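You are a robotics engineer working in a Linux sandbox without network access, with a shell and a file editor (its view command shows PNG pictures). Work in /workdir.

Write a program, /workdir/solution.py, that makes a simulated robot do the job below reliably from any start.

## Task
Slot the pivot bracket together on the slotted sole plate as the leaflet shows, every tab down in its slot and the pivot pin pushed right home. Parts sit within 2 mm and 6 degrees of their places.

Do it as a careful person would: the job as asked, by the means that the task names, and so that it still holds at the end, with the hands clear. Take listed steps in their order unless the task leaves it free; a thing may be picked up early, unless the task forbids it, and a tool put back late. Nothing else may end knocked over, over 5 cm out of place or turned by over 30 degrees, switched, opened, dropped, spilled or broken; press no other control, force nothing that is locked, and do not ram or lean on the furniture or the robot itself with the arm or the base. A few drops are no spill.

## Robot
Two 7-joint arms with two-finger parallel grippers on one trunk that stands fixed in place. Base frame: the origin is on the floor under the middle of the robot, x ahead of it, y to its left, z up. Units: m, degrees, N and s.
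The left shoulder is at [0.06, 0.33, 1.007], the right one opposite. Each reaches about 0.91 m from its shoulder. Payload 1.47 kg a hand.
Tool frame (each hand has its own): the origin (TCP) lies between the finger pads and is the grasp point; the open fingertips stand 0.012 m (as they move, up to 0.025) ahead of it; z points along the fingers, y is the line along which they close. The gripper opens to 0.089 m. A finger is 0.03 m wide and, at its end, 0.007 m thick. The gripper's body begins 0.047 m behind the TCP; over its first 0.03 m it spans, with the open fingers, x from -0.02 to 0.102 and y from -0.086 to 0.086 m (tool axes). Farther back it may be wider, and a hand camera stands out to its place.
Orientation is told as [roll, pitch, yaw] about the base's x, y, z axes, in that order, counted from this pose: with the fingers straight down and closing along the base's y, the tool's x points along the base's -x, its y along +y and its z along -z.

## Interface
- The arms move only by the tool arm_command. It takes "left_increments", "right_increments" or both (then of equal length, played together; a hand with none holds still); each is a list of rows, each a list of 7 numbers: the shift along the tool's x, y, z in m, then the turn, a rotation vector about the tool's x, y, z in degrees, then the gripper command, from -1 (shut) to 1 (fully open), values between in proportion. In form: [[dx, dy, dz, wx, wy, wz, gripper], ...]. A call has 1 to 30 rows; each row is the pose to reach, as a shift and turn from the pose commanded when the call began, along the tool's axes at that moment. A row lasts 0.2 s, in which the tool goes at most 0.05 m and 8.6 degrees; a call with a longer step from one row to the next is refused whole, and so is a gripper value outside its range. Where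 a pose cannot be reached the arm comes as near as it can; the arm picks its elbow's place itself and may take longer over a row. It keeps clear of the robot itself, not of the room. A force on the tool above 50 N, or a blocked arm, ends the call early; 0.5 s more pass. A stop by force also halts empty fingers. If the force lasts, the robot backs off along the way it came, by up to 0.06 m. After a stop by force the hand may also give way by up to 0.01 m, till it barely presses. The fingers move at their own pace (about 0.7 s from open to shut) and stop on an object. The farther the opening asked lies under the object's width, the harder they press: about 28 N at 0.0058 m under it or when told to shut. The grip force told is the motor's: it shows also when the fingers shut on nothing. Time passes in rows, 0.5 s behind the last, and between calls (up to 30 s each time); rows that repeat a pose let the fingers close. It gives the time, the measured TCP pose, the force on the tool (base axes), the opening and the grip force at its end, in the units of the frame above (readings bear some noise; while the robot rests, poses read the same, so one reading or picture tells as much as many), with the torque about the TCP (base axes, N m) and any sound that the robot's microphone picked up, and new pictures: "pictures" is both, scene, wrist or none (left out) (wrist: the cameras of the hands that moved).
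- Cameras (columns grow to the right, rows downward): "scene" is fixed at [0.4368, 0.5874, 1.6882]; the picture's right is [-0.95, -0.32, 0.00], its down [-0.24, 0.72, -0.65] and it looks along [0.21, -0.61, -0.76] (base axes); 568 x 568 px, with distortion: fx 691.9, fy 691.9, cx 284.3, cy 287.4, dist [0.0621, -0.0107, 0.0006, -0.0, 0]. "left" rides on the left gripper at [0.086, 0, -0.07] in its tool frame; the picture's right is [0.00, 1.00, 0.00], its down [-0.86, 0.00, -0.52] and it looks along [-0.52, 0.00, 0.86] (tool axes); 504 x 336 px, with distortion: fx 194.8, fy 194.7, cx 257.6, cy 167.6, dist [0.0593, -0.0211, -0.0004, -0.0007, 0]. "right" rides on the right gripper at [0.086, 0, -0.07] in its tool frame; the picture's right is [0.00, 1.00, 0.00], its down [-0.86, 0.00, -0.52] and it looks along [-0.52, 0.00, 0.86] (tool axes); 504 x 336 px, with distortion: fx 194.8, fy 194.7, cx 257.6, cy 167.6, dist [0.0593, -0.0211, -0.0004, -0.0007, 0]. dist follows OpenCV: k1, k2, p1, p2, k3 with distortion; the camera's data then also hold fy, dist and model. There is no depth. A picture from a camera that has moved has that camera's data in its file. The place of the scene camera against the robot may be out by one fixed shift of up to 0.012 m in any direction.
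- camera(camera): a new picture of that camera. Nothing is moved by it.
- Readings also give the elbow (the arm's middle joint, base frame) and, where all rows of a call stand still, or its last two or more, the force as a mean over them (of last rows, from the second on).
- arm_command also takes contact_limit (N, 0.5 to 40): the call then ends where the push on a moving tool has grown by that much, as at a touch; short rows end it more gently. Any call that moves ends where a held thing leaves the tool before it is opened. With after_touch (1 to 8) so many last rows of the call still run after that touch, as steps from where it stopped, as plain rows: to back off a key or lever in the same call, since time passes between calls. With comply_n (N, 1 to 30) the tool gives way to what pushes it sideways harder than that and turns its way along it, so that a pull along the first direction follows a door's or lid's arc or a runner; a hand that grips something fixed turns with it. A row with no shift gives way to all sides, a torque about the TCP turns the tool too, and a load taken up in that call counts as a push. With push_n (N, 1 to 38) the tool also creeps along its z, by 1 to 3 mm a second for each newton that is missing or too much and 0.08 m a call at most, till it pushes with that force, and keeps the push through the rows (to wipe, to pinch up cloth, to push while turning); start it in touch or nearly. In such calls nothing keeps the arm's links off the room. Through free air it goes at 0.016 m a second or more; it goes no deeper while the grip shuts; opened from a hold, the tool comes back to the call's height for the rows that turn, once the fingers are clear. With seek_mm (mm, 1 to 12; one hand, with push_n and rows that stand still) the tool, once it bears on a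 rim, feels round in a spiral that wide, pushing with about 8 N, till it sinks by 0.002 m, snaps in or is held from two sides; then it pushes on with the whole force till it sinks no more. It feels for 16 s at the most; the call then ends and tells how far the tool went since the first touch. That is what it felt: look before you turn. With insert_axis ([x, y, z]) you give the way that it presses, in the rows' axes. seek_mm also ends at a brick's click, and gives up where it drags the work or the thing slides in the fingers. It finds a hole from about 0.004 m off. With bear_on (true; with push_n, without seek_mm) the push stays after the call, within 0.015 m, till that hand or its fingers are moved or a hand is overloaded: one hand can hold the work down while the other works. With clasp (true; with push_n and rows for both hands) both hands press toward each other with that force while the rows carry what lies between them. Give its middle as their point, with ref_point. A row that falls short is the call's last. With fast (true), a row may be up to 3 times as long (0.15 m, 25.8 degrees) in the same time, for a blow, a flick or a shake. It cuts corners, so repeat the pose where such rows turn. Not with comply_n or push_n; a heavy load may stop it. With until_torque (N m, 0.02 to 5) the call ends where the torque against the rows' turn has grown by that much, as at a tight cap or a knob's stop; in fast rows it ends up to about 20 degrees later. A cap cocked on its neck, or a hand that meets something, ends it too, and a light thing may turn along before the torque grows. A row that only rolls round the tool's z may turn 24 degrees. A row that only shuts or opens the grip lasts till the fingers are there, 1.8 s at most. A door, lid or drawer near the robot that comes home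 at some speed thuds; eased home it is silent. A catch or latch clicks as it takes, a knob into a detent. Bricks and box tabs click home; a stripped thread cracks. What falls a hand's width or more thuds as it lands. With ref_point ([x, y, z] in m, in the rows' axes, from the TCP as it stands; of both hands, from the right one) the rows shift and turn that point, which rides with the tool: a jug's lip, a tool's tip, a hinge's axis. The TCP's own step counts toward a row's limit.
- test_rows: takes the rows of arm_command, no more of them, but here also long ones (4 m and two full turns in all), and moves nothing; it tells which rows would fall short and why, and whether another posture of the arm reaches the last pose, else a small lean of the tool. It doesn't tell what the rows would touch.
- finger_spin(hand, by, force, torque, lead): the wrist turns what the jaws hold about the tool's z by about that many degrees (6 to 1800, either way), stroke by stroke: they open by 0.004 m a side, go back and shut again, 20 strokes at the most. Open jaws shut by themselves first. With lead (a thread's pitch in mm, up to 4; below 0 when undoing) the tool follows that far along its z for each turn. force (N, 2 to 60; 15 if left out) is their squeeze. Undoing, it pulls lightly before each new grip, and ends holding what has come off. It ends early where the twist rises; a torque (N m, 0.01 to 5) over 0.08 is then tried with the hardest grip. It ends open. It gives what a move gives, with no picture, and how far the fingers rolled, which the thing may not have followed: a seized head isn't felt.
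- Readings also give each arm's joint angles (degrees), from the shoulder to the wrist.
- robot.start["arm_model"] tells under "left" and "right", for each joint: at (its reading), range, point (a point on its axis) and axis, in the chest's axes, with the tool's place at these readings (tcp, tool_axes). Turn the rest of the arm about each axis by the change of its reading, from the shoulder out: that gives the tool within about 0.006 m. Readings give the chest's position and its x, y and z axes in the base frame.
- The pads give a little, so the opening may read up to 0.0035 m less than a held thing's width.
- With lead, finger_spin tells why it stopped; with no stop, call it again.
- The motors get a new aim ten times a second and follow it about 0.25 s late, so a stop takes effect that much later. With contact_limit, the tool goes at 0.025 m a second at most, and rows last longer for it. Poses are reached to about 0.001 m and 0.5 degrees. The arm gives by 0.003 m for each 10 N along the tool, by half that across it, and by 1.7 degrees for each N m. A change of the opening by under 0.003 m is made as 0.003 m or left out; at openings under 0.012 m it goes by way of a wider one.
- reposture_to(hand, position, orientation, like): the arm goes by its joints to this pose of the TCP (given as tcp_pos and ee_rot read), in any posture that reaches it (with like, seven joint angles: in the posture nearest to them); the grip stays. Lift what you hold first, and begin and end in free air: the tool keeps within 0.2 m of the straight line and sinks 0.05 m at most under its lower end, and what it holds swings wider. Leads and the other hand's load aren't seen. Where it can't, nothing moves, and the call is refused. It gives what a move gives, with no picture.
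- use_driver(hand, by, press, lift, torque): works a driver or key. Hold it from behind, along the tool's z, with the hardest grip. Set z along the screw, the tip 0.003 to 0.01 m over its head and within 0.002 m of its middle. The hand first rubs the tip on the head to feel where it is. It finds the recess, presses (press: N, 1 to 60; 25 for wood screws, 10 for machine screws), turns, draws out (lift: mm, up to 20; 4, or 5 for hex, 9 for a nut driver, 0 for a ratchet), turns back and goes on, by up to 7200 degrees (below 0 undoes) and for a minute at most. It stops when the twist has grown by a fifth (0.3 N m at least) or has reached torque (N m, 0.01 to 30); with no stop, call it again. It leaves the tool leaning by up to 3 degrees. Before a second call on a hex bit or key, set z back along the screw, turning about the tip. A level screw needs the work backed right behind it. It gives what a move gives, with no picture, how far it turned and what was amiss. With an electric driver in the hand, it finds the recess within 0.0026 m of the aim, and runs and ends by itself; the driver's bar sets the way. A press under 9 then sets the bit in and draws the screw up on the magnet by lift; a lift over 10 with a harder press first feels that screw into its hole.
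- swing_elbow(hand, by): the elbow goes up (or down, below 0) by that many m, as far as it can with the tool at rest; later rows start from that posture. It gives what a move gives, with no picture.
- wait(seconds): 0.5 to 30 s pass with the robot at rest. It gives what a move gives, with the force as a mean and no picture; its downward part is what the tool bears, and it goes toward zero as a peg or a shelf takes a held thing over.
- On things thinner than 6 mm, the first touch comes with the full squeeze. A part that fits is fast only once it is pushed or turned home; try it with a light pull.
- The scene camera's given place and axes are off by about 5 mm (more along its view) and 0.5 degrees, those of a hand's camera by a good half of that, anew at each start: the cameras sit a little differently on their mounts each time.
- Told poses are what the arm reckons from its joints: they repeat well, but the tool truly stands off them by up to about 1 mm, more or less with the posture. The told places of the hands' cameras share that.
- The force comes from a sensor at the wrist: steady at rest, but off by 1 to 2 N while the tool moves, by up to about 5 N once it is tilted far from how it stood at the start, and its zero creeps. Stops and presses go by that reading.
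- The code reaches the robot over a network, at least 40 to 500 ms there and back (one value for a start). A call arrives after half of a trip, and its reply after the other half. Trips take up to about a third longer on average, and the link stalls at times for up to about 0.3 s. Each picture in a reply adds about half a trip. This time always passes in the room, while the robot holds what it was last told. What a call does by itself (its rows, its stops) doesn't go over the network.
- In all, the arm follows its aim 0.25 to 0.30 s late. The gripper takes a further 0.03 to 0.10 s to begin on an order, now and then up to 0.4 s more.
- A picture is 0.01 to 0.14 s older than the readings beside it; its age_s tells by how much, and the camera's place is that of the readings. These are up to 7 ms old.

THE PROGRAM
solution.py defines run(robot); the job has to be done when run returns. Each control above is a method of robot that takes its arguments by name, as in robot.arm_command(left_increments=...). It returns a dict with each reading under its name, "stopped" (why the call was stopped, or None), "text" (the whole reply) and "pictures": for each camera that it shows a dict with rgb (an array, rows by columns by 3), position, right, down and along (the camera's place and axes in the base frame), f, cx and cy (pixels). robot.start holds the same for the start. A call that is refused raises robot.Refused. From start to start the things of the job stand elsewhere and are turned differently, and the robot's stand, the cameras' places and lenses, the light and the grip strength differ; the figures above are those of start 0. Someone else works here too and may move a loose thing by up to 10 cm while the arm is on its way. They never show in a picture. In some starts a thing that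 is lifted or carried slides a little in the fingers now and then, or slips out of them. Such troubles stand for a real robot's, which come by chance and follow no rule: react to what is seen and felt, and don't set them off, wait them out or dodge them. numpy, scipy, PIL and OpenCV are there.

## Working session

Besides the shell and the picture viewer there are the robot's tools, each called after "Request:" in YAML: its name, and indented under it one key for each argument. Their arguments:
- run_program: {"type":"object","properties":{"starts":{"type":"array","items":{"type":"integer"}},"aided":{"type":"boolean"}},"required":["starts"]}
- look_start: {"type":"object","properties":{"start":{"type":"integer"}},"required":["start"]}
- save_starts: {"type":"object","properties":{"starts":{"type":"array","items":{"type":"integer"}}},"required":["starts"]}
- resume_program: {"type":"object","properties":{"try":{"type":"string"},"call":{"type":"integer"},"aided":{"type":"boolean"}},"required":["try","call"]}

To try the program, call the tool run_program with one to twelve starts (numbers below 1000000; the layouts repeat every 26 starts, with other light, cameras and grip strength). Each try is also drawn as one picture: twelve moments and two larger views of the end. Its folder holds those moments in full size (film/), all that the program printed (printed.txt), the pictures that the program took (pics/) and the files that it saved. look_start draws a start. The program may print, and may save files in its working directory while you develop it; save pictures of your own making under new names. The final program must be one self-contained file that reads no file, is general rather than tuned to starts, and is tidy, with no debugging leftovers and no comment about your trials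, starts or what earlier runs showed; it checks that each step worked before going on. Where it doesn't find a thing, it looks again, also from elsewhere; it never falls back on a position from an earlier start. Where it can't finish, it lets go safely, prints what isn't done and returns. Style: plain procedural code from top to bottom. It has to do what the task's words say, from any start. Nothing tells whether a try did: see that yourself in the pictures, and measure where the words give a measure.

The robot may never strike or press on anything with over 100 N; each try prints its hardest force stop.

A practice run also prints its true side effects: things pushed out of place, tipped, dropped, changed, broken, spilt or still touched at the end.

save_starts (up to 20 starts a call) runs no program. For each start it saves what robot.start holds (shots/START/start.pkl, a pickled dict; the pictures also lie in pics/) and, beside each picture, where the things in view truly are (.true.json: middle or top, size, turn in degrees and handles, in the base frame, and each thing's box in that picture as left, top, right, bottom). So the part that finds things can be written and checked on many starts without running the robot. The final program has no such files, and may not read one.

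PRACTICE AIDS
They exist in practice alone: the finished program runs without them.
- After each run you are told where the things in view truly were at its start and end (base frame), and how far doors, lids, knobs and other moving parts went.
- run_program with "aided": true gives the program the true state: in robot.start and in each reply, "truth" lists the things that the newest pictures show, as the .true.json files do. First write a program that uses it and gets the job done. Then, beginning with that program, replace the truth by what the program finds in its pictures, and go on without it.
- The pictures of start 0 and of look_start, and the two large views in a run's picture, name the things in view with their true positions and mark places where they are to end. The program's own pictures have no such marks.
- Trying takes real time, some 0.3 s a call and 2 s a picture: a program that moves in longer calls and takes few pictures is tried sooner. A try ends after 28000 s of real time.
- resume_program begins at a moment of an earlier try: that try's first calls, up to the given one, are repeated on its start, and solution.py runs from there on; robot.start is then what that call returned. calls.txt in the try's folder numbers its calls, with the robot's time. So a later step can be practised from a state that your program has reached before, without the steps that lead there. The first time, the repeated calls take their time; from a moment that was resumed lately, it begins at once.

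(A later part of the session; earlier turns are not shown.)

```bash
cd /workdir && cat src/f_plan.py src/e_search.py
```

```text
# ---------------------------------------------------------------- choosing a hold

PLAY = 0.012    # by which the fingers stand wider than the part that they come to or leave
# How far each part is lifted out of its rack, and how far short of its seat it is brought before it is felt in.
LIFTS = {"boss": 0.016, "long rib": 0.026, "cross rib": 0.026, "deck": 0.018, "cheek": 0.038, "pin": 0.026}
STANDOFFS = {"boss": 0.018, "long rib": 0.02, "cross rib": 0.055, "deck": 0.02, "cheek": 0.065, "pin": 0.074}


def make_hold(tips, width, cost, tilt=0, along=0):
    """A hold from the pose of the fingertips in the part's frame; the tool leans by the tilt in the plane of its pads."""
    return dict(tool=tips @ turn(Y, tilt) @ shift(along * MM, 0, -finger_tip(width * MM)), width=width * MM, cost=cost)


def usual_holds(name):
    most = {"boss": 50, "long rib": 30, "cross rib": 10, "deck": 15, "cheek": 35, "pin": 15}[name]
    for tilt in range(0, most + 1, 5):
        sin, tan = np.sin(tilt * DEG), np.tan(tilt * DEG)
        x, z, along, width = {"boss": (0, 2.5 + (15 - tilt / 5) * sin, tilt / 5, 24),
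                              "long rib": (12 * tan, 14 + 15 * sin, 0, 5),
                              "cross rib": (10 * tan, 19 + 15 * sin, 0, 5),
                              "deck": (0, -12 - 5 * sin, 0, 60),
                              "cheek": (14 * tan, 14 + 15 * sin, 0, 5),
                              "pin": (18.5, -14, 0, 24)}[name]
        yield make_hold(at_mm(x, 0, z, 180 * (name == "pin")) @ DOWN, width, (tilt / 25) ** 2, tilt, along)


def spare_holds(name):
    """Holds for a part that lies astray: off its middle, less deep, from another side, or by the edges of one that lies flat."""
    face_on = turn(X, 90)
    for tilt in (0, 15, -15, 30, -30):
        corner, cost = -15 * np.sign(tilt), (tilt / 20) ** 2
        if name in ("long rib", "cross rib"):
            for x, over in itertools.product((0, 42, -42), (0, 180)) if abs(tilt) < 30 else ():
                tips = at_mm(x, 0, 20) @ turn(X, over) @ at_mm(0, 0, 15 * abs(np.sin(tilt * DEG)) - 6) @ DOWN
                yield make_hold(tips, 5, cost + 0.5 + abs(x) / 40 + over / 180, tilt)
        if name == "cheek":
            for z, side in itertools.product((16, -28), (75, -75)):
                yield make_hold(at_mm(0, 0, z) @ turn(Y, side + tilt) @ DOWN, 5, 1.5)
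        if name == "deck":
            for x, z in itertools.product((0, 30, -30), (-4, 0.8)):
                yield make_hold(at_mm(x, 0, z) @ DOWN, 60, cost + 1 + abs(x) / 20 + z / 5, tilt, -corner)
        if name == "pin":
            for yaw in (180, 0):
                yield make_hold(at_mm(18.5, 0, -9 + 15 * abs(np.sin(tilt * DEG)), yaw) @ DOWN, 24, cost + 1.5 - yaw / 180, tilt)
        edges = {"long rib": [(0, 20, 0, 40), (39, 20, 0, 50), (-39, 20, 0, 50)], "cross rib": [(0, 20, 0, 40)],
                 "cheek": [(0, 12, 90, 52), (0, -18, 90, 30)]}.get(name, ())
        for (x, z, yaw, width), flip, depth in itertools.product(edges, (0, 180), (7, 1.7)):
            tips = at_mm(x, depth, z) @ face_on @ turn(Z, yaw + flip) @ DOWN
            yield make_hold(tips, width, cost + 1 + abs(x) / 7 + (z < 0) / 2 - depth / 7, tilt, -corner)


def cramped_holds(tilt):
    """Holds in fine steps for a boss with this tilt that is far off or close to other things."""
    middle, on_end = shift(MIDDLES["boss"]) @ turn(Y, -tilt), tilt in (0, 180)
    grips = [(0, yaw, 24) for yaw in ((0, 5, 10) if on_end else (0, 180))] + [(-2.5, 90, 20), (-2.5, 270, 20)] * (tilt == 90)
    leans = (-20, -10, *np.arange(0, 20, 2.5 if on_end else 10), *range(20, 61, 10))
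    for lean, along, depth, (x, yaw, width) in itertools.product(leans, (0, 9, -9), (4.5, 0.5) if on_end else (8, 3), grips):
        rise = (15 - along * np.sign(lean)) * abs(np.sin(lean * DEG))
        if along * lean >= 0 and (on_end or rise < depth + 2):
            cost = (lean / 40) ** 2 + abs(along) / 12 + (8 - depth) / 10
            yield make_hold(middle @ at_mm(x, 0, rise - depth, yaw) @ DOWN, width, cost, lean, along)


def holds(part):
    return [*usual_holds(part["name"]), *(spare_holds(part["name"]) if part["astray"] else ())]


def before_seat(name, goal, distance):
    """The part's pose so far short of its goal: the pin goes in along its axis, all else from above."""
    return goal @ shift(distance * (X if name == "pin" else Z))


def room_cost(tool, opening, things):
    """How tight it is for the hand to come to this pose; infinite where it would touch something."""
    points = carry(tool, hand_points(opening))
    room = fence_room(points)
    for back in (0, 0.015, 0.03, 0.05):
        room = min(room, clearance(points + back * way_up(tool), things, 0.008))
        if room < 0.0012:
            return np.inf
    return 2 * max(0, 1 - room / 0.006) ** 2


def cheapest(hand, poses, hold, way_out, things, since=None):
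    """Of these poses of a part, the one in which the hand holds it most easily: (cost, pose).

    since: the tool pose from which the hand comes, without its wrist flipping over.
    """
    tools = [pose @ hold["tool"] for pose in poses]
    costs = [arm_cost(hand, [tool, way_out(pose) @ hold["tool"]]) if tilt_of(tool) > 118 else np.inf
             for pose, tool in zip(poses, tools)]
    best = (np.inf, 0)
    for k in np.argsort(costs):
        if costs[k] < best[0] and (since is None or tilt_of(since) > 160
                                   or all(wrist_and_elbow(hand, tool)[0] > 6 for tool in swing(hand, since, tools[k], 0))):
            best = min(best, (costs[k] + room_cost(tools[k], hold["width"] + PLAY, things), k))
    return best[0], poses[best[1]]


def best_pick(hand, part, hold, poses=None, since=None):
    """(cost, pose of the part) for taking it with this hold; a hold that has failed more than once costs more."""
    cost, pose = cheapest(hand, poses or twins(part["name"], part["pose"]), hold,
                          lambda pose: raised(pose, LIFTS[part["name"]]), others_than(part), since)
    failures = sum(tried == hand and np.less(apart(tool, hold["tool"]), (0.01, 12)).all() for tried, tool in part["tries"])
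    return cost + 2 * max(0, failures - 1), pose


def best_goal(hand, part, hold, goals, since=None):
    name = part["name"]
    return cheapest(hand, [twin for goal in goals for twin in twins(name, goal)], hold,
                    lambda pose: before_seat(name, pose, STANDOFFS[name]), others_than(part), since)


def ways_to(part, goals, choices=None):
    """For each goal, the easiest way to bring the part there with one hand, or None."""
    best = [None] * len(goals)
    for hold, hand in itertools.product(sorted(choices or holds(part), key=lambda hold: hold["cost"]), HANDS):
        bounds = np.array([way["cost"] if way else np.inf for way in best])
        if (hold["cost"] < bounds).any():
            cost, pose = best_pick(hand, part, hold)
            cost += hold["cost"]
            for n in np.flatnonzero(cost < bounds):
                last, goal = best_goal(hand, part, hold, [goals[n]], pose @ hold["tool"])
                if cost + last < bounds[n]:
                    best[n] = dict(cost=cost + last, part=part, hand=hand, hold=hold, pose=pose, goal=goal)
    return [way and dict(way, cost=way["cost"] + 3 * apart(way["pose"], way["goal"])[0]) for way in best]


def easiest(ways):
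    return min(filter(None, ways), key=lambda way: way["cost"], default=None)


def shared_ways(parts, goals):
    """Ways (or None) that share the goals out, so that no part is left with too hard a one."""
    ways = [ways_to(part, goals) for part in parts]
    costs = np.reshape([[way["cost"] ** 2 if way else 1e4 for way in row] for row in ways], (len(parts), len(goals)))
    return [ways[row][col] for row, col in zip(*linear_sum_assignment(costs))]


def hands_apart(give, take):
    """Whether one hand can come to its hold on a part, and the other then leave its own, without touching."""
    giver, taker = (carry(hold["tool"], hand_points(hold["width"] + PLAY)) for hold in (give, take))
    ways = [-take["tool"][:3, 2], give["tool"][:3, 2]]
    tree = cKDTree(giver)
    return all(tree.query(taker[::2] + back * way, distance_upper_bound=0.008)[0].min() > 0.008
               for way in ways for back in (0, 0.015, 0.03, 0.05))


def meeting_poses(giver, part, give, take):
    """(cost, pose of the part) for the places at which the hands can meet over the bench, leaning toward each other."""
    a, b = give["tool"][:3, 2], take["tool"][:3, 2]
    across, down = unit(a - b) * (1 if giver == "right" else -1), unit(a + b)
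    attitude = frame(np.array([Y, -Z, -X]).T @ np.array([across, down, np.cross(across, down)]))
    for aside, yaw, out, height in itertools.product((0, 0.1), (0, 25, -25), (0, 20), (0.08, 0.11, 0.14, 0.17)):
        pose = (shift(0.62, sole_pose()[1, 3] + aside, state["bench"] + height) @ turn(Z, yaw) @ turn(Y, -out)
                @ attitude @ shift(-MIDDLES[part["name"]]))
        yield 5 * height + sum(arm_cost(hand, [pose @ hold["tool"], pose @ hold["tool"] @ shift(0, 0, -0.08)])
                               for hand, hold in ((giver, give), (other_hand(giver), take))), pose


def is_open(name, goal):
    """Whether no loose part lies where one of this kind is to go."""
    strays = [(SHAPES[part["name"]], part["pose"]) for part in state["things"]
              if part["astray"] and part["known"] and part["seat"] is None and part["name"] != name]
    return all(distances(carry(before_seat(name, goal, back), outline(name)), strays, 0.004).min() > 0.003
               for back in np.arange(0, STANDOFFS[name] + 0.02, 0.01))


def relay_way(part, goals):
    """The easiest way to lift a part with one hand and to hand it to the other, which seats it; or None."""
    name, things, best = part["name"], others_than(part), None
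    picks = {hand: [(hold, *best_pick(hand, part, hold)) for hold in holds(part)] for hand in HANDS}
    puts = {hand: [(hold, *best_goal(hand, part, hold, goals)) for hold in holds(part)] for hand in HANDS}
    pairs = [(give["cost"] + first + take["cost"] + last, hand, give, pose, take, goal) for hand in HANDS
             for give, first, pose in picks[hand] for take, last, goal in puts[other_hand(hand)] if first + last < np.inf]
    for cost, hand, give, pose, take, goal in sorted(pairs, key=lambda pair: pair[0]):
        for twin in twins(name, np.eye(4)) if not best or cost + 0.4 < best["cost"] else ():
            turned = dict(take, tool=twin @ take["tool"])
            if not -0.75 < give["tool"][:3, 2] @ turned["tool"][:3, 2] < 0.6 or not hands_apart(give, turned):
                continue
            for more, meeting in sorted(meeting_poses(hand, part, give, turned), key=lambda entry: entry[0]):
                if cost + more < (best["cost"] if best else np.inf) and all(
                        clearance(carry(meeting @ hold["tool"], hand_points(hold["width"] + PLAY)), things) > 0.025
                        for hold in (give, turned)):
                    best = dict(cost=cost + more, part=part, hand=hand, hold=give, pose=pose, meeting=meeting,
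                                second=turned, goal=goal @ twin)
    return best


def free_spots(part, allowed=lambda spot: True, count=4):
    """The nearest spots on the bench with room to set the part down and to take it again."""
    others, room = others_than(part), 0.035 if part["name"] == "boss" else 0.045
    spots = [np.array([x, y, state["bench"]]) for x in np.arange(0.55, 0.76, 0.02)
             for y in sole_pose()[1, 3] + np.arange(-0.26, 0.27, 0.02)]
    spots.sort(key=lambda spot: np.linalg.norm(spot - part["pose"][:3, 3]) + 0.5 * spot[0])
    return list(itertools.islice((spot for spot in spots if allowed(spot) and spot[1] > state["side_fence"] + 0.12
                                  and distances(spot + np.outer([0.005, 0.02], Z), others, room).min() >= room), count))


def free_places(part, attitude):
    """The roomiest poses in which a part can be left on the bench when it is tilted like the attitude."""
    name, others = part["name"], others_than(part)
    places = [resting(name, spot, turn(Z, yaw) @ attitude) for spot in free_spots(part, count=60) for yaw in range(0, 360, 30)]
    points = [carry(place, outline(name)[::4]) for place in places]
    rooms = np.array([min(distances(placed, others, 0.035).min(), placed[:, 0].min() - 0.49) for placed in points])
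    return [places[k] for k in np.argsort(-rooms, kind="stable")[:18] if rooms[k] > 0.012]


def fetching_way(boss, allowed=lambda spot: True):
    """The easiest way to bring an upright boss to a free spot on the bench, or None."""
    goals = [resting_boss(spot, 0, 0) for spot in free_spots(boss, allowed)]
    return easiest(ways_to(boss, goals)) or easiest(ways_to(boss, goals, list(cramped_holds(0))))


def tipping_way(boss, new_tilt, spots, yaws=range(0, 360, 15)):
    """The easiest way to take a fallen boss and to set it on one of the spots with a new tilt, or None."""
    tilt, best = tilt_of(boss["pose"]), None
    poses = twins("boss", boss["pose"]) if tilt > 179 else [boss["pose"]]
    goals = [resting_boss(spot, yaw, new_tilt) for spot in spots for yaw in yaws]
    heights = np.array([carry(resting_boss(np.zeros(3), 0, either), MIDDLES["boss"])[2] for either in (tilt, new_tilt)])
    for lean, flip, hand in itertools.product(sorted(range(-55, 56, 5), key=abs), (0, 180), HANDS):
        leans = np.array([lean, lean - tilt + new_tilt])
        depth = min(0.007, *((heights - 0.0018 - 0.015 * np.abs(np.sin(leans * DEG))) / np.cos(leans * DEG)))
        cost = np.square(leans / 40).sum()
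        if not goals or np.abs(leans).max() > 55 or depth < -0.003 or best and cost > best["cost"]:
            continue
        hold = make_hold(shift(MIDDLES["boss"]) @ turn(Y, lean - tilt) @ turn(Z, flip) @ DOWN @ shift(0, 0, depth), 24, cost)
        first, pose = best_pick(hand, boss, hold, poses)
        if first < np.inf:
            last, goal = best_pick(hand, boss, hold, goals, pose @ hold["tool"])
            if cost + first + last < (best["cost"] if best else np.inf):
                best = dict(cost=cost + first + last, part=boss, hand=hand, hold=hold, pose=pose, goal=goal)
    return best


def standing_way(boss):
    """The next step in standing a fallen boss up, or None.

    One that is upside down is first tipped until it topples; one that cannot be tipped where it is, is first moved.
    """
    pose, tilt, spots = boss["pose"], round(tilt_of(boss["pose"])), free_spots(boss, count=30)
    new_tilts = [112] if tilt > 135 else [0] + [90] * (tilt != 90)
    for new_tilt in new_tilts:
        way = tipping_way(boss, new_tilt, spots[:4]) or tipping_way(boss, new_tilt, spots[4::4])
        if way:
            return way
    choices = [hold for hold in cramped_holds(tilt) if any(best_pick(hand, boss, hold)[0] < np.inf for hand in HANDS)]
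    for spot, yaw in itertools.product(spots if choices else (), (180, 150, 210, 120, 240)):
        goal = boss["pose"] = resting_boss(spot, yaw, tilt)
        onward = tipping_way(boss, new_tilts[0], spots[:4])
        boss["pose"] = pose
        way = onward and onward["cost"] < 7 and ways_to(boss, [goal], choices)[0]
        if way:
            return way
    return None


# ---------------------------------------------------------------- finding again what has fallen or been moved

def free_seats(name):
    taken = [part["seat"] for part in things_named(name) if part["seat"] is not None]
    return [seat for seat in SEATS[name] if all(apart(seat, other)[0] > 0.01 for other in taken)]


def is_on_plate(point):
    return bool(np.all(np.abs(carry(inverse(sole_pose()), point)[:2]) < (0.12, 0.08)))


def lose(part):
    part.update(known=False, seat=None)


def note_pose(part, pose):
    """Notes where a lost part was found, and whether that is in one of its seats."""
    name = part["name"]
    part.update(pose=pose, known=True, astray=True)
    for seat in [twin for seat in free_seats(name) for twin in twins(name, seat)]:
        distance, angle = apart(sole_pose() @ seat, pose)
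        if distance < 0.0022 and angle < (10 if name == "boss" else 4):
            part.update(pose=sole_pose() @ seat, seat=seat)


def fit_work(views):
    """The pose in which close views show the sole plate with all that is seated on it."""
    built = [thing for thing in state["things"] if thing["name"] == "sole" or thing["seat"] is not None]
    shape = [body for thing in built for body in moved(SHAPES[thing["name"]], inverse(sole_pose()) @ thing["pose"])]
    others = others_than(*built) + [(SHAPES[part["name"]], held_pose(hand)) for hand, (part, _) in state["held"].items()]
    found = fit(shape, sole_pose(), views, (6, 6, 1, 0.1, 0.1, 3), (5, 3, 2, 1.5, 1.2), others)
    print("   sole fit", round(found["match"], 2), found["count"], six(sole_pose(), found["pose"]))  # DBG
    if found["match"] < 0.4:
        raise RuntimeError("the sole plate is not where it was")
    return found["pose"]


def check_work():
    """Looks at the work from all round: notes where the plate lies, and which parts have left their seats."""
    sole = things_named("sole")[0]
    views = close_views(sole["pose"][:3, 3] + 0.01 * Z)
    found = fit(SHAPES["sole"], sole["pose"], views, (10, 10, 0.3, 0, 0, 5), (9, 6, 4, 2.5, 1.5), others_than(sole))
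    pose = found["pose"] if found["match"] > 0.4 else find_or_look_again("sole", overview())
    put_sole(levelled(min(twins("sole", pose), key=lambda twin: apart(twin, sole["pose"])[1]), sole["pose"][2, 3]))
    seated = [part for name in NEEDED for part in things_named(name) if part["seat"] is not None]
    for part in seated:
        found = fit(SHAPES[part["name"]], part["pose"], views, (2, 2, 2, 1, 1, 1), (3, 2, 1.5), others_than(part))
        print("   still", part["name"], round(found["match"], 2), found["count"], six(part["pose"], found["pose"]))  # DBG
        off = (found["pose"] - part["pose"])[:3, 3]
        in_place = found["match"] > 0.42 and np.linalg.norm(off) < 0.0032 and off[2] < 0.002
        if part["name"] in ("boss", seated[-1]["name"]) and found["count"] > 40 and not in_place:
            lose(part)
    state["work_in_doubt"] = False


def boss_pose(views, point):
    """How the boss near this point lies, or None where there is none."""
    others, floors = others_than(), np.array([state["bench"]] + [sole_pose()[2, 3]] * is_on_plate(point))
    fits = []
    for floor, tilt in itertools.product(floors, BOSS_TILTS):
        attitude, slack = resting_boss(np.zeros(3), 0, tilt), (5, 5, 0.7, 0, 0, 20 * bool(tilt % 180))
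        shape = moved(SHAPES["boss"], attitude)
        starts = [flat_pose(*point[:2], floor, yaw) for yaw in range(0, 360, 30 if tilt % 180 else 360)]
        found = best_fit(shape, starts, views, slack, others, (6, 4, 2.5, 1.5))
        starts = [found["pose"] @ turn(Z, yaw) @ shift(0.003 * way) for yaw in (0, 180) for way in (0 * X, X, -X, Y, -Y)]
        found = best_fit(shape, starts, views, slack, others, (3, 2, 1.5, 1.2))
        fits.append(dict(found, pose=found["pose"] @ attitude))
    pose = max(fits, key=lambda found: found["match"] * found["count"] ** 0.15)["pose"]
    found = fit(SHAPES["boss"], pose, views, ANY_WAY, (3, 2, 1.5, 1.2), others)
    pose = found["pose"]
    print("  boss seen", [(round(float(f["match"]), 2), f["count"]) for f in fits], np.round(pose[:3, 3], 3), round(tilt_of(pose)), round(found["match"], 2), found["count"])  # DBG
    if found["match"] < 0.45:
        return None
    tilt = min(BOSS_TILTS, key=lambda usual: abs(usual - tilt_of(pose)))
    tilt = tilt if abs(tilt - tilt_of(pose)) < 9 else tilt_of(pose)
    yaw, middle = np.arctan2(pose[1, 2], pose[0, 2]) / DEG, carry(pose, MIDDLES["boss"])
    lowest = middle[2] - carry(resting_boss(np.zeros(3), 0, tilt), MIDDLES["boss"])[2]
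    floor = floors[np.abs(floors - lowest).argmin()]
    return resting_boss(np.r_[middle[:2], floor if abs(floor - lowest) < 0.003 else lowest], yaw, tilt)


def find_boss_again(boss):
    """Where a lost boss lies: first it is sought round its last place, then all over the bench."""
    def is_new(pose):
        return pose is not None and all(np.linalg.norm((carry(pose, MIDDLES["boss"]) - middle_of(other))[:2]) > 0.014
                                        for other in things_named("boss") if other["known"])

    last = middle_of(boss)
    for spin in (None, 0, -45, 45):
        views = close_views(last) if spin is None else overview(spin)
        poses = find_bosses(views, [other for other in others_than() if other[0] is not SHAPES["boss"]])
        for pose in filter(is_new, poses):
            point = carry(pose, MIDDLES["boss"])
            near = spin is None and np.linalg.norm(point - last) < 0.05
            pose = boss_pose(views if near else close_views(point), point)
            if is_new(pose):
                return pose
    return None


def part_pose(part, views, spot):
    """The best fit of a lost rib, deck, cheek or pin to these views of a spot, however it lies; or None."""
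    name, others, bench = part["name"], others_than(), state["bench"]
    points, tangents = edge_cloud(views, np.r_[spot[:2] - 0.16, bench - 0.004], np.r_[spot[:2] + 0.16, bench + 0.125])
    new = ((points[:, 2] > bench + 0.0025) & (distances(points, others, 0.003) > 0.0025) & (points[:, 1] < BENCH_AREA[1][1])
           & (points[:, 0] < state["far_fence"] + 0.05 + 0.55 * (points[:, 2] - bench)))
    starts = [part["pose"]]
    if new.sum() > 50:
        starts += cloud_poses(SHAPES[name] + PIN_PLAN * (name == "pin"), points[new], tangents[new], bench)
    centre, fits = shift((outline(name).min(0) + outline(name).max(0)) / 2), []
    for _ in range(2):
        fits += [fit(SHAPES[name], pose, views, (6, 6, 6, 10, 10, 10), (5, 3, 2, 1.5, 1.2), others) for pose in starts]
        fits = sorted((found for found in fits if found["count"] > 30 * len(views) and all(
            np.linalg.norm(carry(found["pose"], MIDDLES[name]) - middle_of(other)) > 0.006
            for other in things_named(name) if other["known"])), key=lambda found: -found["match"])
        starts = [found["pose"] @ centre @ change @ inverse(centre) for found in fits[:2]
                  for change in (turn(X, 180), turn(Z, 180), *(shift(0.004 * way) for way in (X, -X, Y, -Y, Z, -Z)))]
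    print("  part seen", name, np.round(spot[:2], 2), len(views), new.sum(), [round(float(f["match"]), 2) for f in fits[:8]], fits and (fits[0]["count"], np.round(carry(fits[0]["pose"], MIDDLES[name]), 3), round(tilt_of(fits[0]["pose"]))))  # DBG
    return fits[0] if fits else None


def right_way_up(name, pose):
    """The deck is the same on both faces, and the pin all round."""
    if name == "deck" and pose[2, 2] < 0:
        return pose @ shift(2 * MIDDLES[name]) @ turn(X, 180)
    if name == "pin":
        return pose @ turn(X, np.arctan2(-pose[2, 1], pose[2, 2]) / DEG)
    return pose


def find_part_again(part):
    """Where a lost part lies: first it is sought round its last place, then all over the bench."""
    last, level = middle_of(part), state["bench"] + 0.015
    spots = [np.array([x, y, level]) for x in (0.6, 0.78) for y in np.arange(state["side_fence"] + 0.12, 0.36, 0.2)]
    for spot in [np.r_[last[:2], level]] + sorted(spots, key=lambda spot: np.linalg.norm(spot - last)):
        found = part_pose(part, close_views(spot), spot)
        if found and found["match"] > 0.4:
            middle = carry(found["pose"], MIDDLES[part["name"]])
            if found["match"] < 0.55 or np.linalg.norm(middle - spot) > 0.07:
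                found = part_pose(dict(part, pose=found["pose"]), close_views(middle, 8), middle)
            if found and found["match"] > 0.47:
                return right_way_up(part["name"], found["pose"])
    return None


def find_again(part):
    """Looks for a lost part and notes where it lies; whether it was found."""
    pose = find_boss_again(part) if part["name"] == "boss" else find_part_again(part)
    if pose is not None:
        note_pose(part, pose)
    return pose is not None
```

```bash
cd /workdir && cat src/e_find.py src/z_debug.py; cat dev.py mkres.py cont.py
```

```text
# ---------------------------------------------------------------- finding the kit

BENCH_AREA = ((0.5, 0.92), (-0.58, 0.42))
LEVEL = (4, 4, 1, 0, 0, 3)
ANY_WAY = (4, 4, 4, 8, 8, 8)


def things_named(name):
    return [thing for thing in state["things"] if thing["name"] == name]


def loose(name):
    return [part for part in things_named(name) if part["seat"] is None]


def middle_of(thing):
    return carry(thing["pose"], MIDDLES[thing["name"]])


def add_thing(name, pose):
    """Notes a thing. It is not `known` while it is held or lost, and `astray` once it had to be found again."""
    state["things"].append(dict(name=name, pose=pose, seat=None, known=True, astray=False, tries=[]))
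    return state["things"][-1]


def put_sole(pose):
    """Notes where the sole plate is, and with it the parts that are seated on it."""
    for thing in state["things"]:
        if thing["name"] == "sole":
            thing["pose"] = pose
        elif thing["seat"] is not None:
            thing["pose"] = pose @ thing["seat"]


def sole_pose():
    return things_named("sole")[0]["pose"]


def gaze(hand, point, distance, spin=0, out=0, aside=0):
    """A tool pose from which the camera sees the point clear of the fingers."""
    sight = MOUNT[:3, 3] + distance * unit([-0.33, 0, 0.94])
    for more in range(0, 50, 2):
        pose = tool_at(hand, point, spin, outward(hand, point, out + more, aside)) @ shift(-sight)
        if stretch(hand, pose) < LONGEST_REACH - 0.01:
            break
    return pose


def look_from(hand, pose):
    """A picture from this pose, or from above it where it is not well over all that may stand on the bench."""
    travel(hand, within_reach(hand, raised(pose, max(0, state["bench"] + 0.16 - pose[2, 3]))))
    return look(hand)


def overview(spin=0):
    """Pictures of the whole bench."""
    views = []
    for hand, spots in (("left", [(0.6, 0.3), (0.8, 0.28), (0.8, 0.08), (0.6, 0.05)]),
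                        ("right", [(0.6, -0.32), (0.8, -0.33), (0.8, -0.13), (0.62, -0.1)])):
        park(other_hand(hand))
        state["opening"][hand] = FULL_OPENING
        views += [look_from(hand, gaze(hand, (x, y, state["bench"]), 0.27, spin, 15 + abs(spin) / 3)) for x, y in spots]
    return views


def close_views(point, count=6):
    """Pictures of a spot from near by and from sides as different as the arms have room for."""
    things, points, options = others_than(), hand_points(FULL_OPENING)[::3], []
    for hand, distance, out, aside, spin in itertools.product(HANDS, (0.21, 0.27), (0, 20, 40), (0, 30, -30), (0, 60, -60, 120, -120)):
        tool = gaze(hand, point, distance, spin, out, aside)
        cost, placed, sight = arm_cost(hand, [tool]), carry(tool, points), unit(point - (tool @ MOUNT)[:3, 3])
        if (cost < 2.5 and sight[2] < -0.7 and placed[:, 2].min() > state["bench"] + 0.075
                and fence_room(placed) > 0.03 and clearance(placed, things, 0.04) > 0.035):
            options.append(dict(hand=hand, tool=tool, spin=spin, sight=sight, cost=cost / 12 + 3 * distance))
    if not options:
        return close_views(point + 0.03 * unit(sole_pose()[:3, 3] - point) + 0.005 * Z, count)
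    chosen = []
    for _ in range(min(count, len(options))):
        chosen.append(min(options, key=lambda option: option["cost"] - min(
            [np.linalg.norm(option["sight"] - other["sight"]) for other in chosen], default=-option["sight"][2])))
    views = []
    for option in sorted(chosen, key=lambda option: (option["hand"], option["spin"])):
        park(other_hand(option["hand"]))
        state["opening"][option["hand"]] = FULL_OPENING
        travel(option["hand"], option["tool"])
        views.append(look(option["hand"]))
    return views


def best_fit(shape, poses, views, slack=LEVEL, others=(), reaches=(4, 2.5, 1.5)):
    fits = [fit(shape, pose, views, slack, reaches, others) for pose in poses]
    return max(fits, key=lambda found: found["match"] * min(1, found["count"] / 60))


def calibrate(views, sole):
    """Finds how the hand cameras sit on their mounts, and the sole plate's pose, from views of that plate."""
    sightings = []
    for view in views:
        found = fit(SHAPES["sole"], sole, [view], (8, 8, 8, 1, 1, 2), (9, 6, 4, 2.5, 1.5, 1.2))
        if found["match"] > 0.5 and found["count"] > 200:
            spread = 3 * np.linalg.inv(found["information"]) + np.diag([0.35 * MM] * 3 + [0.06 * DEG] * 3) ** 2
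            sightings.append((view, inverse(view["pose"]) @ found["pose"], np.linalg.cholesky(np.linalg.inv(spread)).T))
    if any(sum(view["hand"] == hand for view, _, _ in sightings) < 4 for hand in HANDS):
        return None

    def unpack(x):
        mounts = {"left": MOUNT @ twist(x[:6]), "right": MOUNT @ twist(x[6:12])}
        return mounts, flat_pose(*(sole[:3, 3] + x[12:15]), heading(sole) + x[15] / DEG)

    def misfit(x):
        mounts, plate = unpack(x)
        rows = [weight @ untwist(inverse(plate) @ view["tool"] @ mounts[view["hand"]] @ seen)
                for view, seen, weight in sightings]
        return np.concatenate(rows + [x[:12] / np.tile([3 * MM] * 3 + [0.4 * DEG] * 3, 2)])

    state["mount"], plate = unpack(least_squares(misfit, np.zeros(16), loss="soft_l1", f_scale=2, x_scale=1e-3).x)
    for view in views:
        view["pose"] = view["tool"] @ state["mount"][view["hand"]]
    return plate


def find_level(name, views):
    """Finds a rack with its parts, the deck, the pin or the sole plate; None if it is not to be seen."""
    shape = SHAPES[name] + [body for part, place in WITH_IT.get(name, ()) if part in NEEDED for body in moved(SHAPES[part], place)]
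    others, height = others_than(*things_named(name)), state["bench"] + STANDS[name]
    if name == "pin":    # it is so plain that any tube resembles it, so each strip of the bench has its own candidates
        strips = np.linspace(*BENCH_AREA[1], 4)
        poses = [pose for ys in zip(strips, strips[1:]) for pose in search(PIN_PLAN, views, height, (BENCH_AREA[0], ys), 360, 5)]
    else:
        poses = search(SHAPES[name], views, height, BENCH_AREA, 180, 4)
    if name in ("pin", "rib rack"):
        middle = shift(-0.022 if name == "pin" else 0, 0, 0)
        poses += [pose @ middle @ turn(Z, 180) @ inverse(middle) for pose in poses]
    poses = [pose for pose in poses if all(np.linalg.norm(pose[:2, 3] - other[:2, 3]) > 0.04 for _, other in others)]
    found = best_fit(shape, poses, views, others=others) if poses else None
    return found["pose"] if found and found["match"] > 0.4 else None


def brass_share(view, pose, others):
    """How much of a boss at this pose the view shows as brass; None where it shows too little of it."""
    if "brass" not in view:
        view["brass"] = cv2.dilate(brass(view).astype(np.uint8), np.ones((3, 3), np.uint8))
    points = carry(pose, [(x * MM, y * MM, z * MM) for x, y in arc(0, 0, 10) for z in (3, 8, 13)])
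    pixels, shown = project(view, points)
    at = np.clip(np.round(pixels).astype(int), 0, np.array(view["free"].shape[::-1]) - 1)
    shown &= view["free"][at[:, 1], at[:, 0]] & ~hidden(view["pose"][:3, 3], points, others)
    return view["brass"][at[shown, 1], at[shown, 0]].mean() if shown.mean() > 0.5 else None


def find_bosses(views, others):
    """Poses of the bosses that stand on the bench, surest first."""
    level = state["bench"] + STANDS["boss"]
    spots = []
    for view in views:
        blobs = cv2.morphologyEx(brass(view).astype(np.uint8), cv2.MORPH_CLOSE, np.ones((5, 5), np.uint8))
        _, _, stats, middles = cv2.connectedComponentsWithStats(blobs)
        for spot, area in zip(on_level(view, middles, level + 0.008)[1:], stats[1:, cv2.CC_STAT_AREA]):
            size = np.sqrt(area) * np.linalg.norm(spot - view["pose"][:3, 3]) / view["f"][0]
            if 0.008 < size < 0.06 and all(low - 0.02 < v < high for v, (low, high) in zip(spot, BENCH_AREA)):
                spots.append(spot)
    found = []
    for spot in spots:
        if any(np.linalg.norm(spot[:2] - pose[:2, 3]) < 0.012 and merit > 0.35 for merit, pose in found):
            continue
        starts = [flat_pose(spot[0] + dx, spot[1] + dy, level, 0) for dx, dy in ((0, 0), (4e-3, 0), (-4e-3, 0), (0, 4e-3), (0, -4e-3))]
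        near = sorted((view for view in views if brass_share(view, starts[0], others) is not None),
                      key=lambda view: np.linalg.norm(view["pose"][:3, 3] - spot))[:5]
        if near:
            best = best_fit(SHAPES["boss"], starts, near, (6, 6, 0.5, 0, 0, 0), others)
            shares = [brass_share(view, best["pose"], others) or 0 for view in near]
            found.append((best["match"] * min(1, 1.5 * np.median(shares)), best["pose"]))
    poses = []
    for merit, pose in sorted(found, key=lambda entry: -entry[0]):
        if merit > 0.25 and all(apart(pose, other)[0] > 0.02 for other in poses):
            poses.append(pose)
    return poses


def find_or_look_again(name, views):
    """The level pose of a thing; as long as it is not seen, pictures from elsewhere are added to the views."""
    for spin in (0, -45, 45):
        if spin:
            views += overview(spin)
        pose = find_level(name, views)
        if pose is not None:
            return pose
    raise RuntimeError("the %s is not to be seen" % name)


def survey():
    """Looks the bench over, calibrates the hand cameras on the sole plate and notes where everything is."""
    for hand in HANDS:
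        go_by_joints(hand, home_pose(hand))
    views = overview()
    for distance in (0.22, 0.19, 0.25):
        sole = find_or_look_again("sole", views)
        for hand in HANDS[::-1]:
            park(other_hand(hand))
            views += [look_from(hand, gaze(hand, sole[:3, 3], distance, *way))
                      for way in ((-85, 10, -15), (-30, 35, 15), (30, 0, -20), (85, 10, 15))]
        sole = calibrate(views, sole)
        if sole is not None:
            break
    else:
        raise RuntimeError("the cameras could not be set up on the sole plate")
    state.update(bench=sole[2, 3] - STANDS["sole"], things=[])
    add_thing("sole", sole)
    for name in ("rib rack", "deck", "cheek rack", "pin"):
        pose = levelled(find_or_look_again(name, views), state["bench"] + STANDS[name])
        add_thing(name, pose)
        for other, place in WITH_IT[name]:
            add_thing(other, pose @ place)
    for pose in find_bosses(views, others_than())[:NEEDED["boss"]]:
        add_thing("boss", levelled(pose, state["bench"] + STANDS["boss"]))
    state["side_fence"] = min(thing["pose"][1, 3] - (0.19 if thing["name"] == "deck" else 0.07) for thing in state["things"])
    state["far_fence"] = max(state["far_fence"], *(thing["pose"][0, 3] + 0.03 for thing in state["things"]))
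    while len(things_named("boss")) < NEEDED["boss"]:
        add_thing("boss", sole)["known"] = False

# ---- development only
import pickle as _pk, time as _tm
_LOG = []
_send0, _look0 = send, look
_print0 = print
_F = []
def _dbg(*a):
    if not _F: _F.append(open("log.txt", "w"))
    _print0(*a, file=_F[0], flush=True)
def print(*a):
    if str(a[0]).startswith(("Looking again", "Stopped")): a = ("TROUBLE", state["reading"]["t"]) + a[1:]
    _dbg(*a)
    if not str(a[0]).startswith(("   ", "  hold")): _print0(*a)
def six(a, b):
    return np.round(untwist(inverse(a) @ b) / [MM, MM, MM, DEG, DEG, DEG], 2)
np.set_printoptions(suppress=True, linewidth=200)
def send(paths, aim=None, **o):
    try: r = _send0(paths, aim, **o)
    except RuntimeError:
        _dbg("      LOST", state["reading"]["t"], state["reading"]["stopped"], state["reading"].get("heard"), [(p["name"], np.round(held_pose(h)[:3, 3], 3)) for h, (p, q) in state["held"].items()]); raise
    R = state["reading"]
    for h, p in paths.items() if aim is None or r else ():
        e = (tool_pose(h)[:3, 3] - p[-1][:3, 3]) * 1e3
        _dbg("      %6.1f %s n%d %s e%s a%.1f F%s T%s w%.1f q7 %d el%.2f s%.3f q6 %d %s %s %s" % (R["t"], h[0], len(p), np.round(p[-1][:3, 3], 3), np.round(e, 1), apart(tool_pose(h), p[-1])[1], R[h + "_force"], R[h + "_torque"], R[h + "_gripper_width"] * 1e3,
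              R[h + "_joint angles"][6], R[h + "_elbow"][1], stretch(h, p[-1]), R[h + "_joint angles"][5], "pred %d %.2f" % (lambda b, e: (b, e[1]))(*wrist_and_elbow(h, within_reach(h, p[-1]))), {k: v for k, v in o.items() if k in ("contact_limit", "push_n", "seek_mm", "comply_n")} or "", (r or "")[:150]))
    for k in R:
        if not k.startswith(("left_", "right_", "chest")) and k not in ("t", "text", "stopped", "pictures", "truth") and "joints allow" not in k + str(R[k]) and "so far" not in k: _dbg("         >>", k, str(R[k])[:300])
    return r
def look(hand):
    v = _look0(hand)
    d = {k: v[k] for k in ("pose", "tool", "hand", "f", "c", "dist")}
    d.update(rgb=v["rgb"].astype(np.uint8), t=state["reading"]["t"], gap=finger_gap(hand), bench=state["bench"], things=[dict(t, **{"in hand": any(t is p for p, _ in state["held"].values())}) for t in state["things"]],
             opening=dict(state["opening"]), held={h: (p["name"], q) for h, (p, q) in state["held"].items()}, truth=_TRUTH[0],
             extra={k: (dict(state[k]) if k == "grip" else state[k]) for k in ("grip", "far_fence", "side_fence", "plate_near")})
    _dbg("      look #%d %s" % (len(_LOG), hand)); _LOG.append(0)
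    with open("views.pkl", "ab") as f: _pk.dump(d, f)
    return v
_TRUTH = [None]
_begin0 = begin
def begin(robot):
    _begin0(robot)
    cam = robot.camera
    def camera(**k):
        r = cam(**k); _TRUTH[0] = r.get("truth"); return r
    try: robot.camera = camera
    except Exception as e: _dbg("no wrap", e)
_send1 = send
def send(paths, aim=None, **o):
    before = {h: (state["reading"][h + "_joint angles"], tool_pose(h)) for h in paths}
    r = _send1(paths, aim, **o)
    if aim is None:
        with open("moves.pkl", "ab") as f:
            for h, p in paths.items(): _pk.dump(dict(hand=h, q0=before[h][0], t0=before[h][1], poses=p, q1=state["reading"][h + "_joint angles"], t1=tool_pose(h), elbow=state["reading"][h + "_elbow"], stopped=r, t=state["reading"]["t"]), f)
    return r
import numpy as np, cv2, json, pickle
def loadpic(png):
    d=json.load(open(png[:-4]+'.json'))
    for k in ('position','right','down','along','dist'): d[k]=np.array(d[k],float)
    d['rgb']=cv2.imread(png)[:,:,::-1].copy()
    return d
def KR(p):
    K=np.array([[p['f'],0,p['cx']],[0,p.get('fy',p['f']),p['cy']],[0,0,1]])
    R=np.array([p['right'],p['down'],p['along']],float)
    u,_,vt=np.linalg.svd(R)
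    return K,u@vt
def proj(p,P):
    K,R=KR(p); P=np.asarray(P,float); sh=P.shape[:-1]
    Q=(P.reshape(-1,3)-p['position'])@R.T
    x,y=Q[:,0]/Q[:,2],Q[:,1]/Q[:,2]; k1,k2,p1,p2,k3=p['dist']; r2=x*x+y*y
    g=1+k1*r2+k2*r2*r2+k3*r2**3
    xd=x*g+2*p1*x*y+p2*(r2+2*x*x); yd=y*g+p1*(r2+2*y*y)+2*p2*x*y
    return np.stack([K[0,0]*xd+K[0,2],K[1,1]*yd+K[1,2]],-1).reshape(sh+(2,))
def rays(p,uv):
    K,R=KR(p)
    n=cv2.undistortPointsIter(np.asarray(uv,float).reshape(-1,1,2),K,p['dist'],None,None,(3,50,1e-10)).reshape(-1,2)
    d=np.c_[n,np.ones(len(n))]@R
    return d/np.linalg.norm(d,axis=1)[:,None]
def onz(p,uv,z):
    d=rays(p,uv); return p['position']+d*((z-p['position'][2])/d[:,2])[:,None]
def rect(p,o,ex,ey,w,h,res):
    u,v=np.meshgrid((np.arange(int(w/res))+.5)*res-w/2,(np.arange(int(h/res))+.5)*res-h/2)
    P=np.asarray(o)+u[...,None]*np.asarray(ex)+v[...,None]*np.asarray(ey)
    m=proj(p,P).astype(np.float32)
    return cv2.remap(p['rgb'],m[...,0],m[...,1],cv2.INTER_CUBIC)
def save(n,im): cv2.imwrite(n,np.ascontiguousarray(im[:,:,::-1]) if im.ndim==3 else im)
def load(*names):
    import glob,types
    m=types.ModuleType('sol'); src=''.join(open(f).read() for f in sorted(glob.glob('/workdir/src/*.py')) if not names or f.split('/')[-1][0] in names)
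    open('/tmp/_all.py','w').write(src); exec(compile(src,'/tmp/_all.py','exec'),m.__dict__); return m
def overlay(m,view,things,k=3,mask=False,others=()):
    im=view['rgb'].astype(np.uint8).copy()
    if mask: im[~view['free']]=im[~view['free']]//2+np.array([0,0,100],np.uint8)
    im=cv2.resize(im,None,fx=k,fy=k,interpolation=cv2.INTER_CUBIC)
    for i,(shape,pose) in enumerate(things):
        P,T=m.visible_edges(view,shape,pose,[t for j,t in enumerate(things) if j!=i]+list(others))
        if len(P):
            for u,v in m.project(view,m.carry(pose,P))[0]: cv2.circle(im,(int(((u+.5)*k-.5)*16),int(((v+.5)*k-.5)*16)),16,(0,255,0),-1,cv2.LINE_AA,4)
    return im
np.set_printoptions(precision=2,suppress=True,linewidth=170)
def views_of(m,run):
    out=[]
    with open(f'/workdir/runs/{run}/views.pkl','rb') as f:
        while True:
            try: d=pickle.load(f)
            except EOFError: break
            d['rgb']=d['rgb'].astype(np.float32); d['tone']=16*np.sqrt(d['rgb']+12); d['free']=np.ones(d['rgb'].shape[:2],bool); m.mask_lumps(d,d['tool'],m.gripper_lumps(d['gap'])[:7]); out.append(d)
    return out
class Fake:
    def __init__(s,n): s.start=pickle.load(open(f'/workdir/shots/{n%26}/start.pkl','rb'))
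def truth(n): return json.load(open(f'/workdir/shots/{n%26}/pics/000_scene.true.json'))['things']

def fake_world(m,n):
    """state from the truth of layout n"""
    m.begin(Fake(n)); T=truth(n); S=m.state
    g=lambda nm:[t for t in T if t['name']==nm]
    t=g('slotted sole plate')[0]; m.add_thing('sole',m.flat_pose(*t['centre'][:2],0.746,t['yaw']))
    d=g('narrow deck plate')[0]; o=d['centre'][1]+0.29
    for name,pose in (('rib rack',m.flat_pose(.685,.195+o,.74,-90)),('deck',m.flat_pose(.67,-.29+o,.762,-90)),('cheek rack',m.flat_pose(.765,-.29+o,.74,-90)),('pin',m.flat_pose(.584,-.312+o,.764,-90))):
        m.add_thing(name,pose)
        for p,pl in m.WITH_IT[name]: m.add_thing(p,pose@pl)
    for t in g('threaded weld boss'): m.add_thing('boss',m.flat_pose(*t['centre'][:2],0.745,0))
    S['far_fence']=max(.82,*(t['pose'][0,3]+.03 for t in S['things'])); S['side_fence']=min(t['pose'][1,3]-(0.19 if t['name']=='deck' else 0.07) for t in S['things'])
    return o
CENTRE={'boss':(0,0,5),'long rib':(0,0,20),'cross rib':(0,0,17.5),'deck':(0,0,3),'cheek':(0,0,3),'pin':(-20.75,0,0),'sole':(0,0,-3)}
def true_near(v,name,p):
    c=[t for t in v['truth'] or [] if name in t['name'] and 'stop' not in t['name']]
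    return min(c,key=lambda t:np.linalg.norm(np.array(t['centre'])-p)) if c else None
def held_errors(m,V):
    for k,v in enumerate(V):
        for h,(n,q) in v['held'].items():
            if h!=v['hand']: continue
            P=v['tool']@q; c=m.carry(P,np.array(CENTRE[n])*1e-3); t=true_near(v,n,c)
            S=[x for x in v['things'] if x['name']=='sole'][0]['pose']; cs=m.carry(S,np.array(CENTRE['sole'])*1e-3); ts=true_near(v,'sole',cs)
            if t: print(k,round(v['t']),n,h,'true-est',(np.array(t['centre'])-c)@P[:3,:3]*1e3,'tilt',t.get('tilt'),'| sole',(np.array(ts['centre'])-cs)*1e3 if ts else None)
def six(a,b):
    from scipy.spatial.transform import Rotation as R
    p=np.linalg.inv(a)@b; return np.round(np.r_[p[:3,3]*1e3,R.from_matrix(p[:3,:3]).as_rotvec(degrees=True)],2)
_load=load
def load(*n):
    m=_load(*n); m.six=six; return m
def restore(m,run,k=-1):
    V=views_of(m,run); v=V[k]; m.begin(Fake(int(run.split('start')[1]))); S=m.state
    S['things']=[dict(t,tries=[]) for t in v['things']]; S['bench']=v['bench']; S.update({a:b for a,b in v['extra'].items() if a!='grip'})
    return V
"""usage: mkres.py RUN LOOK snippet.py  -> solution.py that restores the state of that look and runs snippet's run2()"""
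import sys,pickle,base64,os,numpy as np
run,k=sys.argv[1],int(sys.argv[2])
V=[]
with open(f'/workdir/runs/{run}/views.pkl','rb') as f:
    while True:
        try: V.append(pickle.load(f))
        except EOFError: break
v=V[k]; mount={}
for w in V[:k+1]: mount[w['hand']]=np.linalg.inv(w['tool'])@w['pose']
for w in V[16:]: mount[w['hand']]=np.linalg.inv(w['tool'])@w['pose']
n=int(run.split('start')[1])
st=pickle.load(open(f'/workdir/shots/{n%26}/start.pkl','rb'))
S=dict(things=v['things'],bench=v['bench'],mount=mount,held=v['held'],arm_model=st['arm_model'],opening=v.get('opening'),extra=v.get('extra',{}))
os.system('sh /workdir/build.sh')
open('/workdir/solution.py','a').write('''
import base64
_S=_pk.loads(base64.b64decode(%r))
def run(robot):
    robot.start.setdefault("arm_model", _S["arm_model"]); robot.start.setdefault("chest position", [0,0,1.007])
    for h in HANDS:
        if h+"_tcp_pos" not in robot.start: robot.start.update(robot.wait(seconds=0.5))
    begin(robot)
    state.update(things=[dict(t, tries=[]) for t in _S["things"]], bench=_S["bench"], mount=_S["mount"], **_S["extra"])
    for h in HANDS: state["opening"][h] = _S["opening"][h] if _S["opening"] else finger_gap(h)
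    for h,(n,q) in _S["held"].items():
        c=[t for t in things_named(n) if t["seat"] is None]
        state["held"][h]=(next((t for t in c if t.get("in hand")), c[0]),q); state["opening"][h]=0
    run2()
'''%base64.b64encode(pickle.dumps(S))+open(sys.argv[3]).read())
t=v['t']; best=None
for line in open(f'/workdir/runs/{run}/calls.txt'):
    p=line.split()
    if 'camera' in line and p and p[0].rstrip(':.').isdigit():
        print(line.strip()[:90]) if any(abs(float(x)-t)<2.5 for x in __import__('re').findall(r'\d+\.\d+',line)[:1]) else None
def run2():
    for t in state["things"]: t["known"] = True
    try:
        build()
    except (RuntimeError, state["robot"].Refused) as e:
        print("Stopped", e)
    for hand in HANDS:
        withdraw(hand)
    print("Not seated: ", still_to_do())
```

```bash
cd /workdir && grep -n -E "==|heard|TROUBLE|LOST|seat fit|   in " runs/041_start143/log.txt | head -40
```

```text
36:   == boss right [ 0.588 -0.024  0.745] lean 0 w 0.024 cost 0.5 to [0.55  0.133 0.745]
87:   == boss left [0.55  0.133 0.745] lean 5 w 0.024 cost 0.6 to [0.619 0.082 0.746]
112:   in boss left 0 [ 0.12  0.28  0.09 -0.2   0.3   0.1 ]
116:   seat fit boss 0.83 79 [-0.08  0.16  1.31 -1.14  0.82 -0.  ] [np.float64(0.36)]
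117:   == boss right [ 0.572 -0.163  0.745] lean 0 w 0.024 cost 0.7 to [ 0.666 -0.124  0.746]
142:   in boss right 0 [-0.29 -0.21 -0.4  -0.1  -0.    0.13]
146:   seat fit boss 0.93 78 [ 0.06 -0.12  0.38  0.84  1.71  0.  ] [np.float64(0.82), None]
147:   == boss right [0.562 0.082 0.745] lean 5 w 0.024 cost 0.8 to [ 0.567 -0.095  0.746]
172:   in boss right 0 [-0.14  0.08 -0.01 -0.    0.2   0.21]
176:   seat fit boss 0.85 80 [ 0.21 -0.01  0.28  0.9   0.61  0.  ] [np.float64(0.89), None, np.float64(0.92)]
177:   == boss left [0.804 0.116 0.745] lean 20 w 0.024 cost 1.6 to [0.718 0.053 0.746]
203:   in boss left 0 [-0.09 -0.02  2.19  0.09  0.1  -0.39]
207:   seat fit boss 0.77 91 [-0.48  0.05  0.38  0.05  1.18 -0.  ] [np.float64(0.72), np.float64(0.96), np.float64(0.85), None]
208:   == long rib left [0.71  0.195 0.751] lean 0 w 0.005 cost 1.3 to [ 0.621 -0.015  0.746]
233:         >> heard thud
237:   in long rib left 0 [ 0.55 -0.06 -0.1   0.2   0.3  -0.23]
241:   seat fit long rib 0.81 273 [-0.04 -0.8  -0.04 -0.21  0.1  -0.1 ] [np.float64(0.82), np.float64(0.0), None, np.float64(0.0)]
353:   == boss right [ 0.633 -0.221  0.752] lean 0 w 0.02 cost 2.3 to [ 0.594 -0.209  0.752]
394:   == boss right [ 0.593 -0.209  0.752] lean 50 w 0.024 cost 3.6 to [ 0.55  -0.202  0.745]
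422:   == boss right [ 0.728 -0.042  0.749] lean 10 w 0.024 cost 3.1 to [ 0.73  -0.102  0.745]
449:   == boss right [ 0.55  -0.202  0.745] lean 5 w 0.024 cost 0.6 to [ 0.566 -0.095  0.746]
473:   in boss right 0 [ 0.69  0.09  1.8   0.3  -0.2  -0.07]
477:   seat fit boss 0.86 80 [0.05 0.24 0.6  0.65 1.09 0.  ] [None, np.float64(0.9)]
478:   == boss right [ 0.73  -0.102  0.745] lean 5 w 0.024 cost 0.7 to [ 0.666 -0.125  0.746]
502:   in boss right 0 [-0.17 -0.09  0.7  -0.   -0.1  -0.06]
506:   seat fit boss 0.9 73 [ 0.04  0.45 -0.19  0.51  0.51  0.  ] [None, None, np.float64(0.9)]
```

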